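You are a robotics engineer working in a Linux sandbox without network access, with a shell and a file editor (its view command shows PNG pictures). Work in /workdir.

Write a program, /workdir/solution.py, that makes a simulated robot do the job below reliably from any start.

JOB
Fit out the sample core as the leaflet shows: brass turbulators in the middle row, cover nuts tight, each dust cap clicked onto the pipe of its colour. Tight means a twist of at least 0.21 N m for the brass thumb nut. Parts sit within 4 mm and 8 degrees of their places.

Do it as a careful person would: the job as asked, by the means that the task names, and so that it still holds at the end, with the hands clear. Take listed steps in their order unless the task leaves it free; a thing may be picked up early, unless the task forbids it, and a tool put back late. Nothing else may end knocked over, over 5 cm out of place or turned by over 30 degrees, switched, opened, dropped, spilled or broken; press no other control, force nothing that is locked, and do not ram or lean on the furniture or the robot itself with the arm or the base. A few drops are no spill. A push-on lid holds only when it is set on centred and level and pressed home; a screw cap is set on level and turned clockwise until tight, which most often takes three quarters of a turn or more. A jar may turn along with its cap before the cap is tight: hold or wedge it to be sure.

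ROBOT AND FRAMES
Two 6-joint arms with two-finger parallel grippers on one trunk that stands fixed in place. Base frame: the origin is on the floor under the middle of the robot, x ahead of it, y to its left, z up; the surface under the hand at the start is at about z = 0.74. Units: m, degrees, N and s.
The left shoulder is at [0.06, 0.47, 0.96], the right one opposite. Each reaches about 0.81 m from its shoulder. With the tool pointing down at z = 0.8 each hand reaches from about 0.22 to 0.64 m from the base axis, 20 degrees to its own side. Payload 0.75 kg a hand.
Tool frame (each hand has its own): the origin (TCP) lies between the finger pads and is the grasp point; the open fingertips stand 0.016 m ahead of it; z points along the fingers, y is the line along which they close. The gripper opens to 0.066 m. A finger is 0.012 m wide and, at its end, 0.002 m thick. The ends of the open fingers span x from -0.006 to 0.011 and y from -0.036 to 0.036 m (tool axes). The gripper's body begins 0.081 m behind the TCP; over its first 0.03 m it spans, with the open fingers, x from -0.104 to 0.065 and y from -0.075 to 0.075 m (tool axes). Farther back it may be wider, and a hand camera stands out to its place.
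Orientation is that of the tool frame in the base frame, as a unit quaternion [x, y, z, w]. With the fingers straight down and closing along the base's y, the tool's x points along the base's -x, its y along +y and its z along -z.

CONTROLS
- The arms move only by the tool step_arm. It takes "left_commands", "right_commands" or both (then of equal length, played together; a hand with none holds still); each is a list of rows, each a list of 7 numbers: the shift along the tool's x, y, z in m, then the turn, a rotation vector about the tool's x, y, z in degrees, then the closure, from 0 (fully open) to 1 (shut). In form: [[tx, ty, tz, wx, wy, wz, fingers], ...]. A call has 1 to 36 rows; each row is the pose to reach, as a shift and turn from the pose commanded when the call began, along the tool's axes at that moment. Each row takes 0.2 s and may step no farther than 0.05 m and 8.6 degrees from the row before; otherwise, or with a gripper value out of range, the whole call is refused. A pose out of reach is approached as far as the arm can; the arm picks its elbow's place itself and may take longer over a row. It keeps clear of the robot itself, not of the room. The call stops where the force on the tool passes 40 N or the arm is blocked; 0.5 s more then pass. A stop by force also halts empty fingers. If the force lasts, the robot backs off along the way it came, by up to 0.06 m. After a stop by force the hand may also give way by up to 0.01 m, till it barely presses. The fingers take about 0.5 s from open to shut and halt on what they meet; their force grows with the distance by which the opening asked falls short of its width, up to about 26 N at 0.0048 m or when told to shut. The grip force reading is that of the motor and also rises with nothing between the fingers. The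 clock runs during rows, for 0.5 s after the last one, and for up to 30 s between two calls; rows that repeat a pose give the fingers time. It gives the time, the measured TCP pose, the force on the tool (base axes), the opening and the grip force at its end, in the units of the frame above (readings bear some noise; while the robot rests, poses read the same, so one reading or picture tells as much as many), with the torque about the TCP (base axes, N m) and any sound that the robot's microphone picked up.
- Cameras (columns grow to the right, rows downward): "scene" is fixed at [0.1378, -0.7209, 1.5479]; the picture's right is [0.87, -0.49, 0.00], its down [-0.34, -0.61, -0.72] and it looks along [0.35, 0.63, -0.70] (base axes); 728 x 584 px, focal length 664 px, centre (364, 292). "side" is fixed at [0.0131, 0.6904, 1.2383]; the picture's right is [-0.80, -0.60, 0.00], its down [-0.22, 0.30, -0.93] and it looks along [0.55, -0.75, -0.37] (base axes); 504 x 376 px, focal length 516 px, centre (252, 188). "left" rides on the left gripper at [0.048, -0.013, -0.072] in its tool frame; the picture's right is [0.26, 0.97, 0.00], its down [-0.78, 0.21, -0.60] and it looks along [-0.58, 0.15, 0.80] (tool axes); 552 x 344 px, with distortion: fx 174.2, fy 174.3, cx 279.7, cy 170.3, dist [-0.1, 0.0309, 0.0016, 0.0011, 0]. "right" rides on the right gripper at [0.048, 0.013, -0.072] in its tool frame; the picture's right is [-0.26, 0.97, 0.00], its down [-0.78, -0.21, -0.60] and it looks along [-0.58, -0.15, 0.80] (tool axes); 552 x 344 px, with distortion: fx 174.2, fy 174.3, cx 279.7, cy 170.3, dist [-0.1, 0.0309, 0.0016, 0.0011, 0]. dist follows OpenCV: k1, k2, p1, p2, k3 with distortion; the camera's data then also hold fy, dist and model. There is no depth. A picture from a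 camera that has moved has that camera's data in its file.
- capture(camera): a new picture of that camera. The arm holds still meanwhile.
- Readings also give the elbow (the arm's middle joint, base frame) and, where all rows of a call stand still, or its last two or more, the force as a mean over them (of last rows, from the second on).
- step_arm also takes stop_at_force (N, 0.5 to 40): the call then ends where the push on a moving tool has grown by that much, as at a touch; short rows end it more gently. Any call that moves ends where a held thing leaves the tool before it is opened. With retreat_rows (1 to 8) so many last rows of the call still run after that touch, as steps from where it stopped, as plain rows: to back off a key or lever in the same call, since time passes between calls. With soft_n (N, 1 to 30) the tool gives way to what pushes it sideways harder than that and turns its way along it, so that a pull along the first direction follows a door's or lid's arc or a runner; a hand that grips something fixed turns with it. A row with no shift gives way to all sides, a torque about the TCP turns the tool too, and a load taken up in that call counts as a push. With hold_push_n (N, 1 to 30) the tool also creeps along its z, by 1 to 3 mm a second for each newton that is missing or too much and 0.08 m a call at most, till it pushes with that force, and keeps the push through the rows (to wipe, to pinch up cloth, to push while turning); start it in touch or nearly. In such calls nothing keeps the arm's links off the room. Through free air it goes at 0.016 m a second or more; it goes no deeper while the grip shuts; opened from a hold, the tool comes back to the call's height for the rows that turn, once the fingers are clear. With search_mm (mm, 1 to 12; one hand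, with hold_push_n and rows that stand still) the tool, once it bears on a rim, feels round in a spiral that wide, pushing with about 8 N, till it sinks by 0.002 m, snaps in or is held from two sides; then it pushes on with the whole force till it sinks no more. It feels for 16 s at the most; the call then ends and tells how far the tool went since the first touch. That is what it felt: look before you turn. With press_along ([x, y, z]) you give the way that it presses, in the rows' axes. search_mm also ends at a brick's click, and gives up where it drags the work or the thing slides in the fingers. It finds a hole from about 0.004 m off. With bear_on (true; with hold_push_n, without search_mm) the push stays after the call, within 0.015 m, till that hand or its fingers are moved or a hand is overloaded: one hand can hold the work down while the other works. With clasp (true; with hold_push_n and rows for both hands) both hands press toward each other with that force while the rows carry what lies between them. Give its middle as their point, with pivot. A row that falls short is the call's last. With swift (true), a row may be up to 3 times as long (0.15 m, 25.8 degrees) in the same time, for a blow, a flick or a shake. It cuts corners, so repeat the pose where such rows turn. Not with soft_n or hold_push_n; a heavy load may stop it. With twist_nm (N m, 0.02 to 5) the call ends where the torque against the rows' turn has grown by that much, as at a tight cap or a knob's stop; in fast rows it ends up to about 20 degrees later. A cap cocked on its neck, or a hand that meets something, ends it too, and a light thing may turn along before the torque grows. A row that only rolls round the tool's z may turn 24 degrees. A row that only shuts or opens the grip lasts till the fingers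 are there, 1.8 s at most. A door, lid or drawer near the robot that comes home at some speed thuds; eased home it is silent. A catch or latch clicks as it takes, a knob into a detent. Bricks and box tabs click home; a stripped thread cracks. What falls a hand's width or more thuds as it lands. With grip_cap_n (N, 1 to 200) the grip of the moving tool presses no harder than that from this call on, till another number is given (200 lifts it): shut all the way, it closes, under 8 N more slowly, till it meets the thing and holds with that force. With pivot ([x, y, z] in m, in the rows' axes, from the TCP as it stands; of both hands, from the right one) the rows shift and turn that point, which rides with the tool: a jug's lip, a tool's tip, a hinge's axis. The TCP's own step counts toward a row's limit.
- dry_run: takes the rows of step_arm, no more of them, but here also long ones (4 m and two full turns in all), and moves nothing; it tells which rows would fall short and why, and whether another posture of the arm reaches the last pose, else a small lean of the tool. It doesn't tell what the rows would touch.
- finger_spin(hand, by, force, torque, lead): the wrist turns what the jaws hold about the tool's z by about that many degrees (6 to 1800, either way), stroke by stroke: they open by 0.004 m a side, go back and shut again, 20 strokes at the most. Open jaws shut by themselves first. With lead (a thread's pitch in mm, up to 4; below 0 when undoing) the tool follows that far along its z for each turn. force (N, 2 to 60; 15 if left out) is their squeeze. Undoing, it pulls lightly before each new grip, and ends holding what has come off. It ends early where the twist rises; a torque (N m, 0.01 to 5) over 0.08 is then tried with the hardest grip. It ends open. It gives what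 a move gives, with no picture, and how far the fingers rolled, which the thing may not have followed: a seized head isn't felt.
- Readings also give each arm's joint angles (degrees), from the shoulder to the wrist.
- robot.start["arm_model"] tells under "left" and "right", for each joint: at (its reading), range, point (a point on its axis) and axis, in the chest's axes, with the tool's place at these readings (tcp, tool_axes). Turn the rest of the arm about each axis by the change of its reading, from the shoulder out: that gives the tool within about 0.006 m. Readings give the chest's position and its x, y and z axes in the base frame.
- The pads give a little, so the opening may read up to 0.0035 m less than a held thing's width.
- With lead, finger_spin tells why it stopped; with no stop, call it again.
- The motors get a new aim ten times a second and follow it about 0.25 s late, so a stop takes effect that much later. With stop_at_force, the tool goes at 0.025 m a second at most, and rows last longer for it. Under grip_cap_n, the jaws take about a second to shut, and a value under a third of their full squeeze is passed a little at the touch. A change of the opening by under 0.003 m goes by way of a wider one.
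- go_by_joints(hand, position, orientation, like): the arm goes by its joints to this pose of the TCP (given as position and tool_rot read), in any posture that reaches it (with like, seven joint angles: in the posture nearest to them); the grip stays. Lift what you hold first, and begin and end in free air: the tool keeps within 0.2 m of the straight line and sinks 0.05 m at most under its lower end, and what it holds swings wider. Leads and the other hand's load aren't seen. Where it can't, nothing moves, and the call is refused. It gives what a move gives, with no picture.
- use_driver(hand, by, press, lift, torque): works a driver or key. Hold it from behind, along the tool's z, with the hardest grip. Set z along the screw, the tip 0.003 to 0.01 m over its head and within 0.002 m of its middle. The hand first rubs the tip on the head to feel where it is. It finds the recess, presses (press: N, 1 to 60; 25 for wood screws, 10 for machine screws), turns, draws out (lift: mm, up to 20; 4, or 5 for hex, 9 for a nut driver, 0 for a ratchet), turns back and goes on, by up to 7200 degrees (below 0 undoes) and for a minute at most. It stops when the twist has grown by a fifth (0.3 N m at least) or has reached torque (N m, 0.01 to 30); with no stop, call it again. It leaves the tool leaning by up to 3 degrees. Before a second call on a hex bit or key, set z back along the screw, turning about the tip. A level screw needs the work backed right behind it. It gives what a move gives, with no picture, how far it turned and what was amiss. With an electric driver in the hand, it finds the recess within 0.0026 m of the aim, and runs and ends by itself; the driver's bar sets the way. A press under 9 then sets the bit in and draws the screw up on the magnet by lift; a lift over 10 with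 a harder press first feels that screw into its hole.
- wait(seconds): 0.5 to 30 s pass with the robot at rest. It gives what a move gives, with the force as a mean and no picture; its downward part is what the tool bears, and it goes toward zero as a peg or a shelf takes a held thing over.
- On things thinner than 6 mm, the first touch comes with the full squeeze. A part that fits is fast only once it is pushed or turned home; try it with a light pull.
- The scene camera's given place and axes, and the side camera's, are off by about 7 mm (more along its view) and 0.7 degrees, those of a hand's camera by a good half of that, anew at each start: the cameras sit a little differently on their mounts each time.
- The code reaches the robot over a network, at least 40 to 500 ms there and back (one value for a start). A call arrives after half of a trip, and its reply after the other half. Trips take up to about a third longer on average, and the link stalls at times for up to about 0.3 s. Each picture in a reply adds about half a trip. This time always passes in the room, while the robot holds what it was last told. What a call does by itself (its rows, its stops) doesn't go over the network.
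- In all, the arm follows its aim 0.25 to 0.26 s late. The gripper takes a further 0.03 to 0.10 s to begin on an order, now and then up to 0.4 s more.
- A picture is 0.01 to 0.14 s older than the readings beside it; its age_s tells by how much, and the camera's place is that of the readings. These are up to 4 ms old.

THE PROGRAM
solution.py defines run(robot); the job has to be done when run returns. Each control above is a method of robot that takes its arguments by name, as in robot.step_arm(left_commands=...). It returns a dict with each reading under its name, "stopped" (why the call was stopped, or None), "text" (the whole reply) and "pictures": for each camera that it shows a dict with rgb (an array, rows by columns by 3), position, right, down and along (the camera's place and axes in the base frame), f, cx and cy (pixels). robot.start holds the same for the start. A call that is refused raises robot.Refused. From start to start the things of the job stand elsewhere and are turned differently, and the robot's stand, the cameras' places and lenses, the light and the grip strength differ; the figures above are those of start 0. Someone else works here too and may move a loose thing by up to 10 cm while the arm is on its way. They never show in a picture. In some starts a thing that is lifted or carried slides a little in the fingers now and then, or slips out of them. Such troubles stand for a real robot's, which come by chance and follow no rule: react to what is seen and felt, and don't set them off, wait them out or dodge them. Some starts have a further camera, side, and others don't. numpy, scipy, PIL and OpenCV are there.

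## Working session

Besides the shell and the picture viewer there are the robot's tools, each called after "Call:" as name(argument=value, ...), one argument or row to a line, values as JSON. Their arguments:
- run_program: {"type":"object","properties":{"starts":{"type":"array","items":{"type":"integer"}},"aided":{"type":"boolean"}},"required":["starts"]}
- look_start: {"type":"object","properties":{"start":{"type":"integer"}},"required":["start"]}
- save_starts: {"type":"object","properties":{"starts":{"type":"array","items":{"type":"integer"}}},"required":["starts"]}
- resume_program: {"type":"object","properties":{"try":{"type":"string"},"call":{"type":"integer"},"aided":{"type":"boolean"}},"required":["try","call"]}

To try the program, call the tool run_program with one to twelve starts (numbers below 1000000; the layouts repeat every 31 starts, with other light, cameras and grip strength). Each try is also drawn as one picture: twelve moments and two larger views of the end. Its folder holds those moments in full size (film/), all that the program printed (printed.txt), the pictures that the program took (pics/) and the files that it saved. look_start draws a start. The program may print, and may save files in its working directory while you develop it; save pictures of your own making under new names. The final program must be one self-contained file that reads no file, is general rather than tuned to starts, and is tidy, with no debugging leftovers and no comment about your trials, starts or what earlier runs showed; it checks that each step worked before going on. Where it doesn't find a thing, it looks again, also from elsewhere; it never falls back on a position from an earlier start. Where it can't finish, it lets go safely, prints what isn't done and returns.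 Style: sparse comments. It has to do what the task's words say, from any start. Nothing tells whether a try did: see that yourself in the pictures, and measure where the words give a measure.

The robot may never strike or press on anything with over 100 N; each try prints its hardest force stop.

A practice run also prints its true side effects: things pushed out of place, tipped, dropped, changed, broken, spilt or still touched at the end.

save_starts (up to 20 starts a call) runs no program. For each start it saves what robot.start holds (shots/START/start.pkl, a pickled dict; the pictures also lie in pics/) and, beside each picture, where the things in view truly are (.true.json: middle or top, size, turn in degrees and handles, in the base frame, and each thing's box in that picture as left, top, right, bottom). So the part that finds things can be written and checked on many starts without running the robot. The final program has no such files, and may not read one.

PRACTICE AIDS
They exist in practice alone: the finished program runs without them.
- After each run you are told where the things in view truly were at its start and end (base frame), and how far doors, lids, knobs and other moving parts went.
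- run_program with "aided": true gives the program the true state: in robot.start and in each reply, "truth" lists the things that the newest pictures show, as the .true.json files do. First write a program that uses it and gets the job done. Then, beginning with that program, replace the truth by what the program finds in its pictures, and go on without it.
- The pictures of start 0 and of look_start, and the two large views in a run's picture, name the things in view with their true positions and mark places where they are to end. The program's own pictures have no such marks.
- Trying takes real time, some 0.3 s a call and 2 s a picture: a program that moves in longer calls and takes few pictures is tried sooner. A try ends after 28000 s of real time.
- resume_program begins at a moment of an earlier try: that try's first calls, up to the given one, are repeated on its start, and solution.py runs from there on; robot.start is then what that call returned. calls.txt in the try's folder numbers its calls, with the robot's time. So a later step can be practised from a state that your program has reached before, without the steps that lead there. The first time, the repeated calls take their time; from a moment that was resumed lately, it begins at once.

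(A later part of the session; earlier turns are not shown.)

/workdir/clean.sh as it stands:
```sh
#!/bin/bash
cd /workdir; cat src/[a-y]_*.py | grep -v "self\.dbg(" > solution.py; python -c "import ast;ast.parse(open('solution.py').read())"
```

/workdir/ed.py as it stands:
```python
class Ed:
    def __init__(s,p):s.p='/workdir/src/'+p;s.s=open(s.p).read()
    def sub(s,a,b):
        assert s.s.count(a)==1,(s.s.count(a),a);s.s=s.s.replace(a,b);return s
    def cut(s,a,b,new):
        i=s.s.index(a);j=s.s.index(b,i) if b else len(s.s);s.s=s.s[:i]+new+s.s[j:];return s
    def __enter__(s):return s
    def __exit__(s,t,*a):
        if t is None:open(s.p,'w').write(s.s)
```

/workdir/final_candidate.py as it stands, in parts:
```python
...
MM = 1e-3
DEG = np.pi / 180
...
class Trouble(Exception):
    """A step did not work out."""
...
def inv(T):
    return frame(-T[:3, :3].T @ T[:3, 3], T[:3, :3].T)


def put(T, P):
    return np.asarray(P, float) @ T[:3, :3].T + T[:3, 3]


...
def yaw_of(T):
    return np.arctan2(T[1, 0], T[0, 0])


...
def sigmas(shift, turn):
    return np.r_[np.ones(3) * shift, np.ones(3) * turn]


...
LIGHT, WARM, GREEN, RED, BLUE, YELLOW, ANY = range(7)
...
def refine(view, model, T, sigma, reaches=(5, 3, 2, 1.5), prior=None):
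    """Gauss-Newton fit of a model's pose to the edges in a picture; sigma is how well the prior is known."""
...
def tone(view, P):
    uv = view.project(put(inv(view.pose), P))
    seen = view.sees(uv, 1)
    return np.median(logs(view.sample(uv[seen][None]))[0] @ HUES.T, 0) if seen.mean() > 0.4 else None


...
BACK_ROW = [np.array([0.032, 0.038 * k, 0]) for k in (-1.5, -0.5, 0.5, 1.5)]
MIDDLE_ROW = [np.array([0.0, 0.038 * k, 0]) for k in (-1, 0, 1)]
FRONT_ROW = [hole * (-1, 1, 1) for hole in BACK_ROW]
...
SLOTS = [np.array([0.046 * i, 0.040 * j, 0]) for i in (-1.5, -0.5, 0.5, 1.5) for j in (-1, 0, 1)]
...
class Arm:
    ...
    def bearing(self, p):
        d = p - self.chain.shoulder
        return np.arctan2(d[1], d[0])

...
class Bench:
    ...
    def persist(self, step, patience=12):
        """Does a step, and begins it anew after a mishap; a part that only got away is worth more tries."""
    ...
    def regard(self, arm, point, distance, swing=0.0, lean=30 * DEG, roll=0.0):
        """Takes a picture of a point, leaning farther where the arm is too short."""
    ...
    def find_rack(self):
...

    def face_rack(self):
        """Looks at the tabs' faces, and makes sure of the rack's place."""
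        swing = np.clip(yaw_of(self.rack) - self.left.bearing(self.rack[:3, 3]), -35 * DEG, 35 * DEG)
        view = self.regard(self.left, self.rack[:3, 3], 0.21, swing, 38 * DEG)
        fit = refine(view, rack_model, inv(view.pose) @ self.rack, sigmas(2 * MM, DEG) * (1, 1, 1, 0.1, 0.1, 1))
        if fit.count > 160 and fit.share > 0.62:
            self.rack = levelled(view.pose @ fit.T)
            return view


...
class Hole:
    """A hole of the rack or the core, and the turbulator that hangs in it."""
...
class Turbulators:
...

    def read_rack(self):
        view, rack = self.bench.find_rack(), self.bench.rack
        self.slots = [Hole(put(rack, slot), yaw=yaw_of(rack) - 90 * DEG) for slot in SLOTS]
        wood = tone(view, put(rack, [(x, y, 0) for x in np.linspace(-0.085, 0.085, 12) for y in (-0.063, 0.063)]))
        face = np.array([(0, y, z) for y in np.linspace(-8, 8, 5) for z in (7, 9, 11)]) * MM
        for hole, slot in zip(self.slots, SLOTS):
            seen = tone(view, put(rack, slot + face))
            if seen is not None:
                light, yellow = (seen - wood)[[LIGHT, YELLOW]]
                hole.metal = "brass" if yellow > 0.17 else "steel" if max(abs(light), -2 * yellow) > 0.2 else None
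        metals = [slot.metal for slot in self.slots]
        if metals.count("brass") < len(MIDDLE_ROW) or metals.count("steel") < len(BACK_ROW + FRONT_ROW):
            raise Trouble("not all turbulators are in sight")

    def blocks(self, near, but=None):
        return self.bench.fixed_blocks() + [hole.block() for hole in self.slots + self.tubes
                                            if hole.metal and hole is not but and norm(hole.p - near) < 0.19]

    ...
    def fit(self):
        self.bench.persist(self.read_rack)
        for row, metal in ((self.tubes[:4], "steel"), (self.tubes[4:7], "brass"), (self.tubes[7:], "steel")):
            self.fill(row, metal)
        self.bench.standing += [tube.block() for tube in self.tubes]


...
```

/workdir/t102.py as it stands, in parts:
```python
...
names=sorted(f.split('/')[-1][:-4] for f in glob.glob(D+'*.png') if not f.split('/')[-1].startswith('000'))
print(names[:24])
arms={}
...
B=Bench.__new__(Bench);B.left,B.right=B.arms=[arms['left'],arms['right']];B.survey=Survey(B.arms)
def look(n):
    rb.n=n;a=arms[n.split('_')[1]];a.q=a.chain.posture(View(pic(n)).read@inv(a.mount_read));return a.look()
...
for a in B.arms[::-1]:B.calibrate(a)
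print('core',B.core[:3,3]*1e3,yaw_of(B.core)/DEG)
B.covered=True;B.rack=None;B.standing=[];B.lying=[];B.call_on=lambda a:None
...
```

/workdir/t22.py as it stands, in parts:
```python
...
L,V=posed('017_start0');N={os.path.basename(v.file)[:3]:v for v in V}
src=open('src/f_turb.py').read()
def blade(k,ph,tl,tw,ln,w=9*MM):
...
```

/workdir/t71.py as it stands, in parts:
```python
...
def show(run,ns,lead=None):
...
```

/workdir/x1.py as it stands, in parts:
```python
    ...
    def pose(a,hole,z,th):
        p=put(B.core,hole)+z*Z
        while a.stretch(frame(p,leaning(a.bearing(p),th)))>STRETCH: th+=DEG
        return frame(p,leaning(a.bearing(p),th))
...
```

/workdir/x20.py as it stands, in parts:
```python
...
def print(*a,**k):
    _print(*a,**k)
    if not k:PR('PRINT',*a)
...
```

View /tmp/r.png

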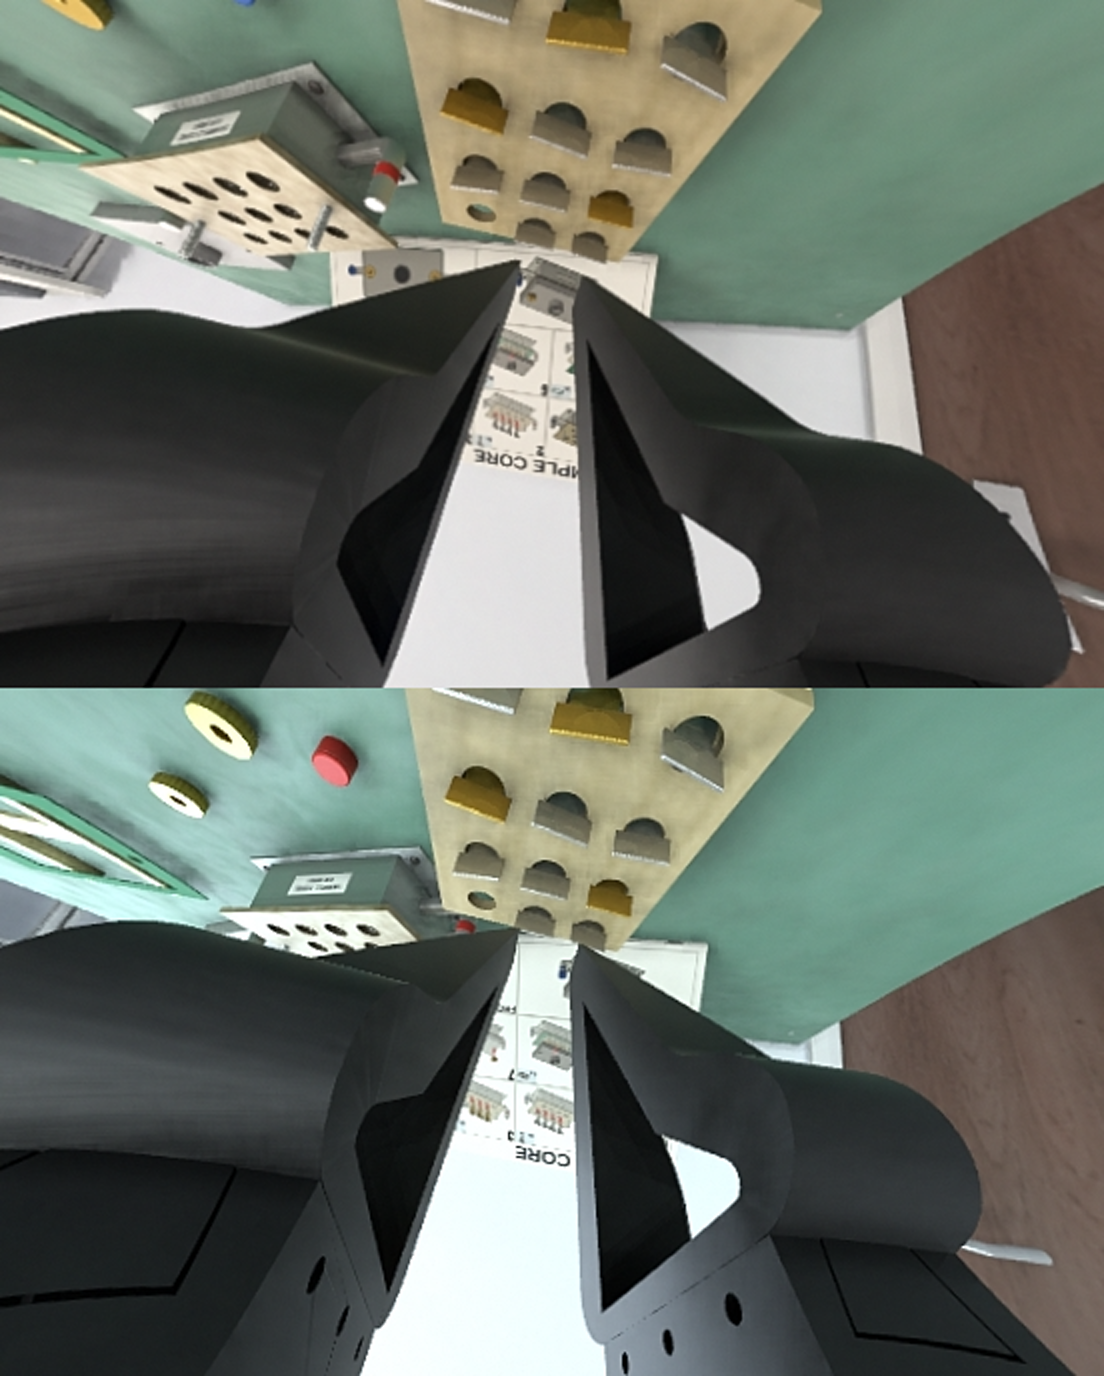

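```bash
cd /workdir; sed -n '/    def regard/,/^    def [a-z_]*(/p' src/*.py | head -60; cat > t110.py <<'EOF'
import sys,json,glob,pickle,cv2,numpy as np
src=open('t102.py').read().split("print('core'")[0].replace("print(names[:24])","")
exec(src)
rest=list(todo)
B.rack=None
seq=iter(rest);B.regard=lambda *a:look(next(seq))
view=B.find_rack();rack=B.rack
print(S,rest[:6],'rack',rack[:3,3]*1e3,yaw_of(rack)/DEG)
face = np.array([(0, y, z) for y in np.linspace(-8, 8, 5) for z in (7, 9, 11)]) * MM
for n in rest[:2]:
    view=look(n)
    fit=refine(view, rack_model, inv(view.pose) @ B.rack, sigmas(2 * MM, DEG) * (1, 1, 1, 0.1, 0.1, 1));rack=view.pose@fit.T
    wood = tone(view, put(rack, [(x, y, 0) for x in np.linspace(-0.085, 0.085, 12) for y in (-0.063, 0.063)]))
    out=[]
    for slot in SLOTS:
        s=tone(view, put(rack, slot + face))
        out.append('None' if s is None else '%.2f/%.2f'%tuple((s-wood)[[LIGHT,YELLOW]]))
    print(' ',n,'cam',view.pose[:3,3]*1e3,fit.count,'%.2f'%fit.share,' '.join(out))
EOF
for s in 218 219 212 213 214 221; do (timeout 100 python t110.py 058_start$s > /tmp/o$s.txt 2>&1 &) ; done; sleep 1; while pgrep -f t110.py >/dev/null; do sleep 1; done; cat /tmp/o2*.txt
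```

```text
    def regard(self, arm, point, distance, swing=0.0, lean=30 * DEG, roll=0.0):
        """Takes a picture of a point, leaning farther where the arm is too short."""
        self.call_on(arm)
        while True:
            goal = viewpoint(point, distance, arm.bearing(point) + swing, lean, roll)
            if arm.stretch(goal) < STRETCH - 0.01:
                break
            lean, distance = min(lean + 2 * DEG, 50 * DEG), distance + 4 * MM
        arm.travel(shifted(goal, max(0.0, self.floor - arm.lowest(goal)) * Z), self.floor)
        return arm.look()

    def sight_fingers(self, arm, view):
058_start212 ['058_left', '060_left', '073_left', '082_left', '095_left', '106_left'] rack [571.9 284.8 809.6] 9.406624848688857
  058_left cam [ 331.5  277.6 1021.2] 205 0.74 -0.47/-0.08 -0.74/0.72 -0.45/-0.06 -0.82/0.71 -0.54/-0.08 -0.51/-0.06 -0.55/-0.04 -0.55/-0.06 -0.83/0.72 0.01/-0.02 -0.53/-0.11 None
  060_left cam [414.8 244.6 955.1] 186 0.67 -0.31/-0.08 -0.57/0.71 -0.38/-0.05 -0.70/0.73 -0.44/-0.08 -0.46/-0.05 -0.46/-0.05 -0.50/-0.05 -0.76/0.74 0.04/-0.01 -0.50/-0.09 -0.54/-0.02
058_start213 ['056_left', '059_left', '072_left', '095_right', '106_right', '119_left'] rack [518.4 184.1 811.6] 28.81631358525289
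  056_left cam [ 333.3  281.2 1014.5] 207 0.82 -0.07/-0.18 -0.19/0.24 -0.34/-0.21 -0.65/0.58 -0.45/-0.14 -0.34/-0.19 -0.35/-0.11 -0.44/-0.11 -0.73/0.64 -0.05/0.01 -0.51/-0.09 -0.56/-0.07
  059_left cam [359.2 165.4 951.7] 193 0.68 -0.34/-0.05 -0.62/0.56 -0.39/-0.11 -0.73/0.71 -0.45/-0.07 -0.40/-0.10 -0.49/-0.07 -0.47/-0.08 -0.70/0.71 -0.01/-0.01 -0.51/-0.08 -0.49/-0.06
058_start214 ['057_left', '060_left', '073_left', '096_right', '105_right', '117_left'] rack [473.1 198.5 811. ] -4.500526610405674
  057_left cam [ 333.   281.8 1015.7] 182 0.76 -0.40/-0.06 -0.65/0.46 -0.41/-0.14 -0.82/0.72 -0.56/-0.12 -0.49/-0.10 -0.55/-0.04 -0.54/-0.08 -0.82/0.73 -0.04/-0.01 -0.62/-0.11 -0.64/-0.07
  060_left cam [314.3 200.6 952. ] 186 0.67 -0.38/-0.08 -0.62/0.68 -0.36/-0.07 -0.77/0.70 -0.49/-0.08 -0.42/-0.06 -0.48/-0.05 -0.47/-0.07 -0.74/0.72 0.03/-0.01 -0.53/-0.10 -0.56/-0.06
058_start218 ['058_left', '061_left', '066_left', '068_left', '073_left', '076_left'] rack [567.3 307.3 809.5] -26.90289874702651
  058_left cam [ 347.5  280.5 1012.5] 177 0.72 -0.45/-0.08 -0.75/0.62 -0.47/-0.08 -0.91/0.63 -0.58/-0.06 -0.51/-0.04 -0.54/-0.02 -0.51/-0.05 -0.84/0.71 -0.00/0.01 -0.56/-0.04 -0.60/-0.05
  061_left cam [433.4 366.7 951.2] 177 0.68 None -0.70/0.65 -0.42/-0.06 -0.83/0.72 -0.50/-0.03 -0.44/-0.02 -0.51/-0.01 -0.45/-0.03 -0.81/0.74 0.09/-0.03 -0.50/-0.04 -0.53/-0.06
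058_start219 ['057_left', '059_left', '064_left', '066_left', '071_left', '074_left'] rack [415.1 185.6 809.3] -22.0606367237751
  057_left cam [ 339.7  284.4 1017.5] 140 0.79 None None None None None -0.54/-0.08 -0.40/0.01 -0.60/-0.04 -0.87/0.75 -0.33/0.01 -0.58/-0.03 -0.66/-0.01
  059_left cam [273.8 233.9 955.1] 183 0.70 None -0.71/0.73 -0.45/-0.09 -0.78/0.80 -0.52/-0.05 -0.46/-0.02 -0.48/-0.00 -0.53/-0.03 -0.85/0.77 0.10/-0.03 -0.53/-0.05 -0.58/-0.02
058_start221 ['058_left', '061_left', '075_left', '098_right', '107_right', '119_left'] rack [540.3 216.9 811.1] 17.223147417307445
  058_left cam [ 332.5  275.8 1020.3] 166 0.66 -0.44/-0.07 -0.66/0.51 -0.45/-0.09 -0.78/0.75 -0.54/-0.07 -0.53/-0.09 -0.47/-0.04 -0.52/-0.06 -0.83/0.75 -0.00/-0.00 -0.55/-0.08 -0.57/-0.03
  061_left cam [383.  180.9 955.1] 188 0.66 -0.32/-0.04 -0.63/0.68 -0.33/-0.07 -0.73/0.75 -0.45/-0.05 -0.46/-0.06 -0.44/-0.03 -0.48/-0.05 -0.77/0.74 0.05/-0.01 -0.48/-0.05 -0.51/-0.02
```

```bash
cd /workdir; cp -r src src_058; python - <<'EOF'
from ed import Ed
s=open('src/f_turb.py').read()
a=s.index("    def read_rack(self):");b=s.index("    def blocks(self, near")
new='''    def read_slots(self, view, slots):
        """Notes the metal of the tab in each slot, and gives the slots that the picture does not show."""
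        rack = self.bench.rack
        wood = tone(view, put(rack, [(x, y, 0) for x in np.linspace(-0.085, 0.085, 12) for y in (-0.063, 0.063)]))
        face = np.array([(0, y, z) for y in np.linspace(-8, 8, 5) for z in (7, 9, 11)]) * MM
        unseen = []
        for hole in slots:
            seen = tone(view, hole.p + face @ rack[:3, :3].T)
            if seen is None or wood is None:
                unseen.append(hole)
                continue
            light, yellow = (seen - wood)[[LIGHT, YELLOW]]
            hole.metal = "brass" if yellow > 0.17 else "steel" if max(abs(light), -2 * yellow) > 0.2 else None
        return unseen

    def all_in_sight(self):
        metals = [slot.metal for slot in self.slots]
        return metals.count("brass") >= len(MIDDLE_ROW) and metals.count("steel") >= len(BACK_ROW + FRONT_ROW)

    def read_rack(self):
        view, rack = self.bench.find_rack(), self.bench.rack
        self.slots = [Hole(put(rack, slot), yaw=yaw_of(rack) - 90 * DEG) for slot in SLOTS]
        unseen = self.read_slots(view, self.slots)
        for share in (0.3, 0.5, 0.8):
            if unseen and not self.all_in_sight():
                unseen = self.read_slots(self.bench.regard_rack(share * (unseen[0].p - rack[:3, 3])), unseen)
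        if not self.all_in_sight():
            raise Trouble("not all turbulators are in sight")

'''
open('src/f_turb.py','w').write(s[:a]+new+s[b:])
import glob
f=[f for f in glob.glob('src/*.py') if 'def face_rack' in open(f).read()][0]
s=open(f).read()
old='''    def face_rack(self):
        """Looks at the tabs' faces, and makes sure of the rack's place."""
        swing = np.clip(yaw_of(self.rack) - self.left.bearing(self.rack[:3, 3]), -35 * DEG, 35 * DEG)
        view = self.regard(self.left, self.rack[:3, 3], 0.21, swing, 38 * DEG)
'''
new='''    def regard_rack(self, shift=0.0):
        swing = np.clip(yaw_of(self.rack) - self.left.bearing(self.rack[:3, 3]), -35 * DEG, 35 * DEG)
        return self.regard(self.left, self.rack[:3, 3] + shift, 0.21, swing, 38 * DEG)

    def face_rack(self):
        """Looks at the tabs' faces, and makes sure of the rack's place."""
        view = self.regard_rack()
'''
assert old in s
open(f,'w').write(s.replace(old,new))
EOF
./clean.sh; cp solution.py final_candidate2.py; diff final_candidate.py solution.py | wc -l; grep -n "^def flat\|^def levelled" -A4 solution.py
python - <<'EOF'
s=open('/workdir/solution.py').read()
old='''        self.bench.persist(self.read_rack)
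'''
new=old+'''        print([h.metal for h in self.slots])
        raise SystemError("partial test: stopped on purpose after reading the rack")
'''
assert s.count(old)==1
open('/workdir/solution.py','w').write(s.replace(old,new))
EOF
```

```text
49
51:def flat(p, yaw=0.0):
52-    return frame(p, rot(Z * yaw))
53-
54-
55-def inv(T):
--
79:def levelled(T):
80-    return flat(T[:3, 3], yaw_of(T))
81-
82-
83-def tilt_of(T):
```

Call:
run_program(
  starts=[218,219],
)

```text
start 218: the program crashed; ended at 89 s after 50 calls; force stops 0; side effects: none; picture: runs/059_start218/film.png
truly, at the start (base frame, m): steel turbulator middle [0.524, 0.37, 0.786], turned -126.0 degrees; steel turbulator middle [0.488, 0.299, 0.786], turned -117.0 degrees; steel turbulator middle [0.565, 0.349, 0.786], turned -108.0 degrees; steel turbulator middle [0.547, 0.314, 0.786], turned -126.0 degrees; steel turbulator middle [0.588, 0.293, 0.786], turned -117.0 degrees; steel turbulator middle [0.569, 0.257, 0.786], turned -108.0 degrees; steel turbulator middle [0.647, 0.307, 0.786], turned -126.0 degrees; steel turbulator middle [0.629, 0.272, 0.786], turned -117.0 degrees; brass turbulator middle [0.506, 0.335, 0.786], turned -108.0 degrees; brass turbulator middle [0.528, 0.278, 0.786], turned -126.0 degrees; brass turbulator middle [0.606, 0.328, 0.786], turned -117.0 degrees; header gasket middle [0.491, -0.239, 0.757], turned -97.0 degrees; header cover middle [0.691, -0.302, 0.765], turned -101.0 degrees; brass thumb nut middle [0.435, 0.08, 0.747], turned -119.0 degrees; brass thumb nut middle [0.474, 0.023, 0.747], turned -140.0 degrees; red dust cap middle [0.388, -0.009, 0.748], turned -151.0 degrees
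truly, at the end (base frame, m): steel turbulator middle [0.524, 0.37, 0.786], turned -126.0 degrees; steel turbulator middle [0.488, 0.299, 0.786], turned -117.0 degrees; steel turbulator middle [0.565, 0.349, 0.786], turned -108.0 degrees; steel turbulator middle [0.547, 0.314, 0.786], turned -126.0 degrees; steel turbulator middle [0.588, 0.293, 0.786], turned -117.0 degrees; steel turbulator middle [0.569, 0.257, 0.786], turned -108.0 degrees; steel turbulator middle [0.647, 0.307, 0.786], turned -126.0 degrees; steel turbulator middle [0.629, 0.272, 0.786], turned -117.0 degrees; brass turbulator middle [0.506, 0.335, 0.786], turned -108.0 degrees; brass turbulator middle [0.528, 0.278, 0.786], turned -126.0 degrees; brass turbulator middle [0.606, 0.328, 0.786], turned -117.0 degrees; header gasket middle [0.491, -0.239, 0.757], turned -97.0 degrees; header cover middle [0.691, -0.302, 0.765], turned -101.0 degrees; brass thumb nut middle [0.435, 0.08, 0.747], turned -119.0 degrees; brass thumb nut middle [0.474, 0.023, 0.747], turned -140.0 degrees; red dust cap middle [0.388, -0.009, 0.748], turned -151.0 degrees
['steel', 'brass', 'steel', 'brass', 'steel', 'steel', 'steel', 'steel', 'brass', None, 'steel', 'steel']
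Traceback (most recent call last):
  File "solution.py", line 2276, in run
    step()
    ~~~~^^
  File "solution.py", line 2263, in <lambda>
    [("turbulators", lambda: Turbulators(bench).fit())],
                             ~~~~~~~~~~~~~~~~~~~~~~^^
  File "solution.py", line 1616, in fit
    raise SystemError("partial test: stopped on purpose after reading the rack")
SystemError: partial test: stopped on purpose after reading the rack

start 219: the program crashed; ended at 74 s after 50 calls; force stops 0; side effects: none; picture: runs/059_start219/film.png
truly, at the start (base frame, m): steel turbulator middle [0.369, 0.243, 0.786], turned -122.0 degrees; steel turbulator middle [0.338, 0.169, 0.786], turned -113.0 degrees; steel turbulator middle [0.411, 0.226, 0.786], turned -104.0 degrees; steel turbulator middle [0.396, 0.189, 0.786], turned -122.0 degrees; steel turbulator middle [0.438, 0.171, 0.786], turned -113.0 degrees; steel turbulator middle [0.423, 0.134, 0.786], turned -104.0 degrees; steel turbulator middle [0.496, 0.19, 0.786], turned -122.0 degrees; steel turbulator middle [0.481, 0.153, 0.786], turned -113.0 degrees; brass turbulator middle [0.353, 0.206, 0.786], turned -104.0 degrees; brass turbulator middle [0.38, 0.152, 0.786], turned -122.0 degrees; brass turbulator middle [0.454, 0.208, 0.786], turned -113.0 degrees; header gasket middle [0.44, -0.384, 0.757], turned -103.0 degrees; header cover middle [0.645, -0.34, 0.765], turned -80.0 degrees; brass thumb nut middle [0.37, -0.039, 0.747], turned -110.0 degrees; brass thumb nut middle [0.407, -0.144, 0.747], turned -46.0 degrees; red dust cap middle [0.396, 0.021, 0.748], turned -54.0 degrees
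truly, at the end (base frame, m): steel turbulator middle [0.369, 0.243, 0.786], turned -122.0 degrees; steel turbulator middle [0.338, 0.169, 0.786], turned -113.0 degrees; steel turbulator middle [0.411, 0.226, 0.786], turned -104.0 degrees; steel turbulator middle [0.396, 0.189, 0.786], turned -122.0 degrees; steel turbulator middle [0.438, 0.171, 0.786], turned -113.0 degrees; steel turbulator middle [0.423, 0.134, 0.786], turned -104.0 degrees; steel turbulator middle [0.496, 0.19, 0.786], turned -122.0 degrees; steel turbulator middle [0.481, 0.153, 0.786], turned -113.0 degrees; brass turbulator middle [0.353, 0.206, 0.786], turned -104.0 degrees; brass turbulator middle [0.38, 0.152, 0.786], turned -122.0 degrees; brass turbulator middle [0.454, 0.208, 0.786], turned -113.0 degrees; header gasket middle [0.44, -0.384, 0.757], turned -103.0 degrees; header cover middle [0.645, -0.34, 0.765], turned -80.0 degrees; brass thumb nut middle [0.37, -0.039, 0.747], turned -110.0 degrees; brass thumb nut middle [0.407, -0.144, 0.747], turned -46.0 degrees; red dust cap middle [0.396, 0.021, 0.748], turned -54.0 degrees
['steel', 'brass', 'steel', 'brass', 'steel', 'steel', 'steel', 'steel', 'brass', None, 'steel', 'steel']
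Traceback (most recent call last):
  File "solution.py", line 2276, in run
    step()
    ~~~~^^
  File "solution.py", line 2263, in <lambda>
    [("turbulators", lambda: Turbulators(bench).fit())],
                             ~~~~~~~~~~~~~~~~~~~~~~^^
  File "solution.py", line 1616, in fit
    raise SystemError("partial test: stopped on purpose after reading the rack")
SystemError: partial test: stopped on purpose after reading the rack
```

```bash
cd /workdir; cp final_candidate2.py solution.py
```

```text
(no output)
```

```bash
cd /workdir; cmp solution.py final_candidate2.py && echo same; grep -n "SystemError\|dbg\|open(\|truth\|pickle" solution.py; python -c "import solution; print(solution.run)"; diff final_candidate.py solution.py
```

```text
same
<function run at 0x7f84c3d5fb00>
1328a1329,1332
>     def regard_rack(self, shift=0.0):
>         swing = np.clip(yaw_of(self.rack) - self.left.bearing(self.rack[:3, 3]), -35 * DEG, 35 * DEG)
>         return self.regard(self.left, self.rack[:3, 3] + shift, 0.21, swing, 38 * DEG)
> 
1331,1332c1335
<         swing = np.clip(yaw_of(self.rack) - self.left.bearing(self.rack[:3, 3]), -35 * DEG, 35 * DEG)
<         view = self.regard(self.left, self.rack[:3, 3], 0.21, swing, 38 * DEG)
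---
>         view = self.regard_rack()
1384,1386c1387,1389
<     def read_rack(self):
<         view, rack = self.bench.find_rack(), self.bench.rack
<         self.slots = [Hole(put(rack, slot), yaw=yaw_of(rack) - 90 * DEG) for slot in SLOTS]
---
>     def read_slots(self, view, slots):
>         """Notes the metal of the tab in each slot, and gives the slots that the picture does not show."""
>         rack = self.bench.rack
1389,1393c1392,1402
<         for hole, slot in zip(self.slots, SLOTS):
<             seen = tone(view, put(rack, slot + face))
<             if seen is not None:
<                 light, yellow = (seen - wood)[[LIGHT, YELLOW]]
<                 hole.metal = "brass" if yellow > 0.17 else "steel" if max(abs(light), -2 * yellow) > 0.2 else None
---
>         unseen = []
>         for hole in slots:
>             seen = tone(view, hole.p + face @ rack[:3, :3].T)
>             if seen is None or wood is None:
>                 unseen.append(hole)
>                 continue
>             light, yellow = (seen - wood)[[LIGHT, YELLOW]]
>             hole.metal = "brass" if yellow > 0.17 else "steel" if max(abs(light), -2 * yellow) > 0.2 else None
>         return unseen
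> 
>     def all_in_sight(self):
1395c1404,1413
<         if metals.count("brass") < len(MIDDLE_ROW) or metals.count("steel") < len(BACK_ROW + FRONT_ROW):
---
>         return metals.count("brass") >= len(MIDDLE_ROW) and metals.count("steel") >= len(BACK_ROW + FRONT_ROW)
> 
>     def read_rack(self):
>         view, rack = self.bench.find_rack(), self.bench.rack
>         self.slots = [Hole(put(rack, slot), yaw=yaw_of(rack) - 90 * DEG) for slot in SLOTS]
>         unseen = self.read_slots(view, self.slots)
>         for share in (0.3, 0.5, 0.8):
>             if unseen and not self.all_in_sight():
>                 unseen = self.read_slots(self.bench.regard_rack(share * (unseen[0].p - rack[:3, 3])), unseen)
>         if not self.all_in_sight():
```

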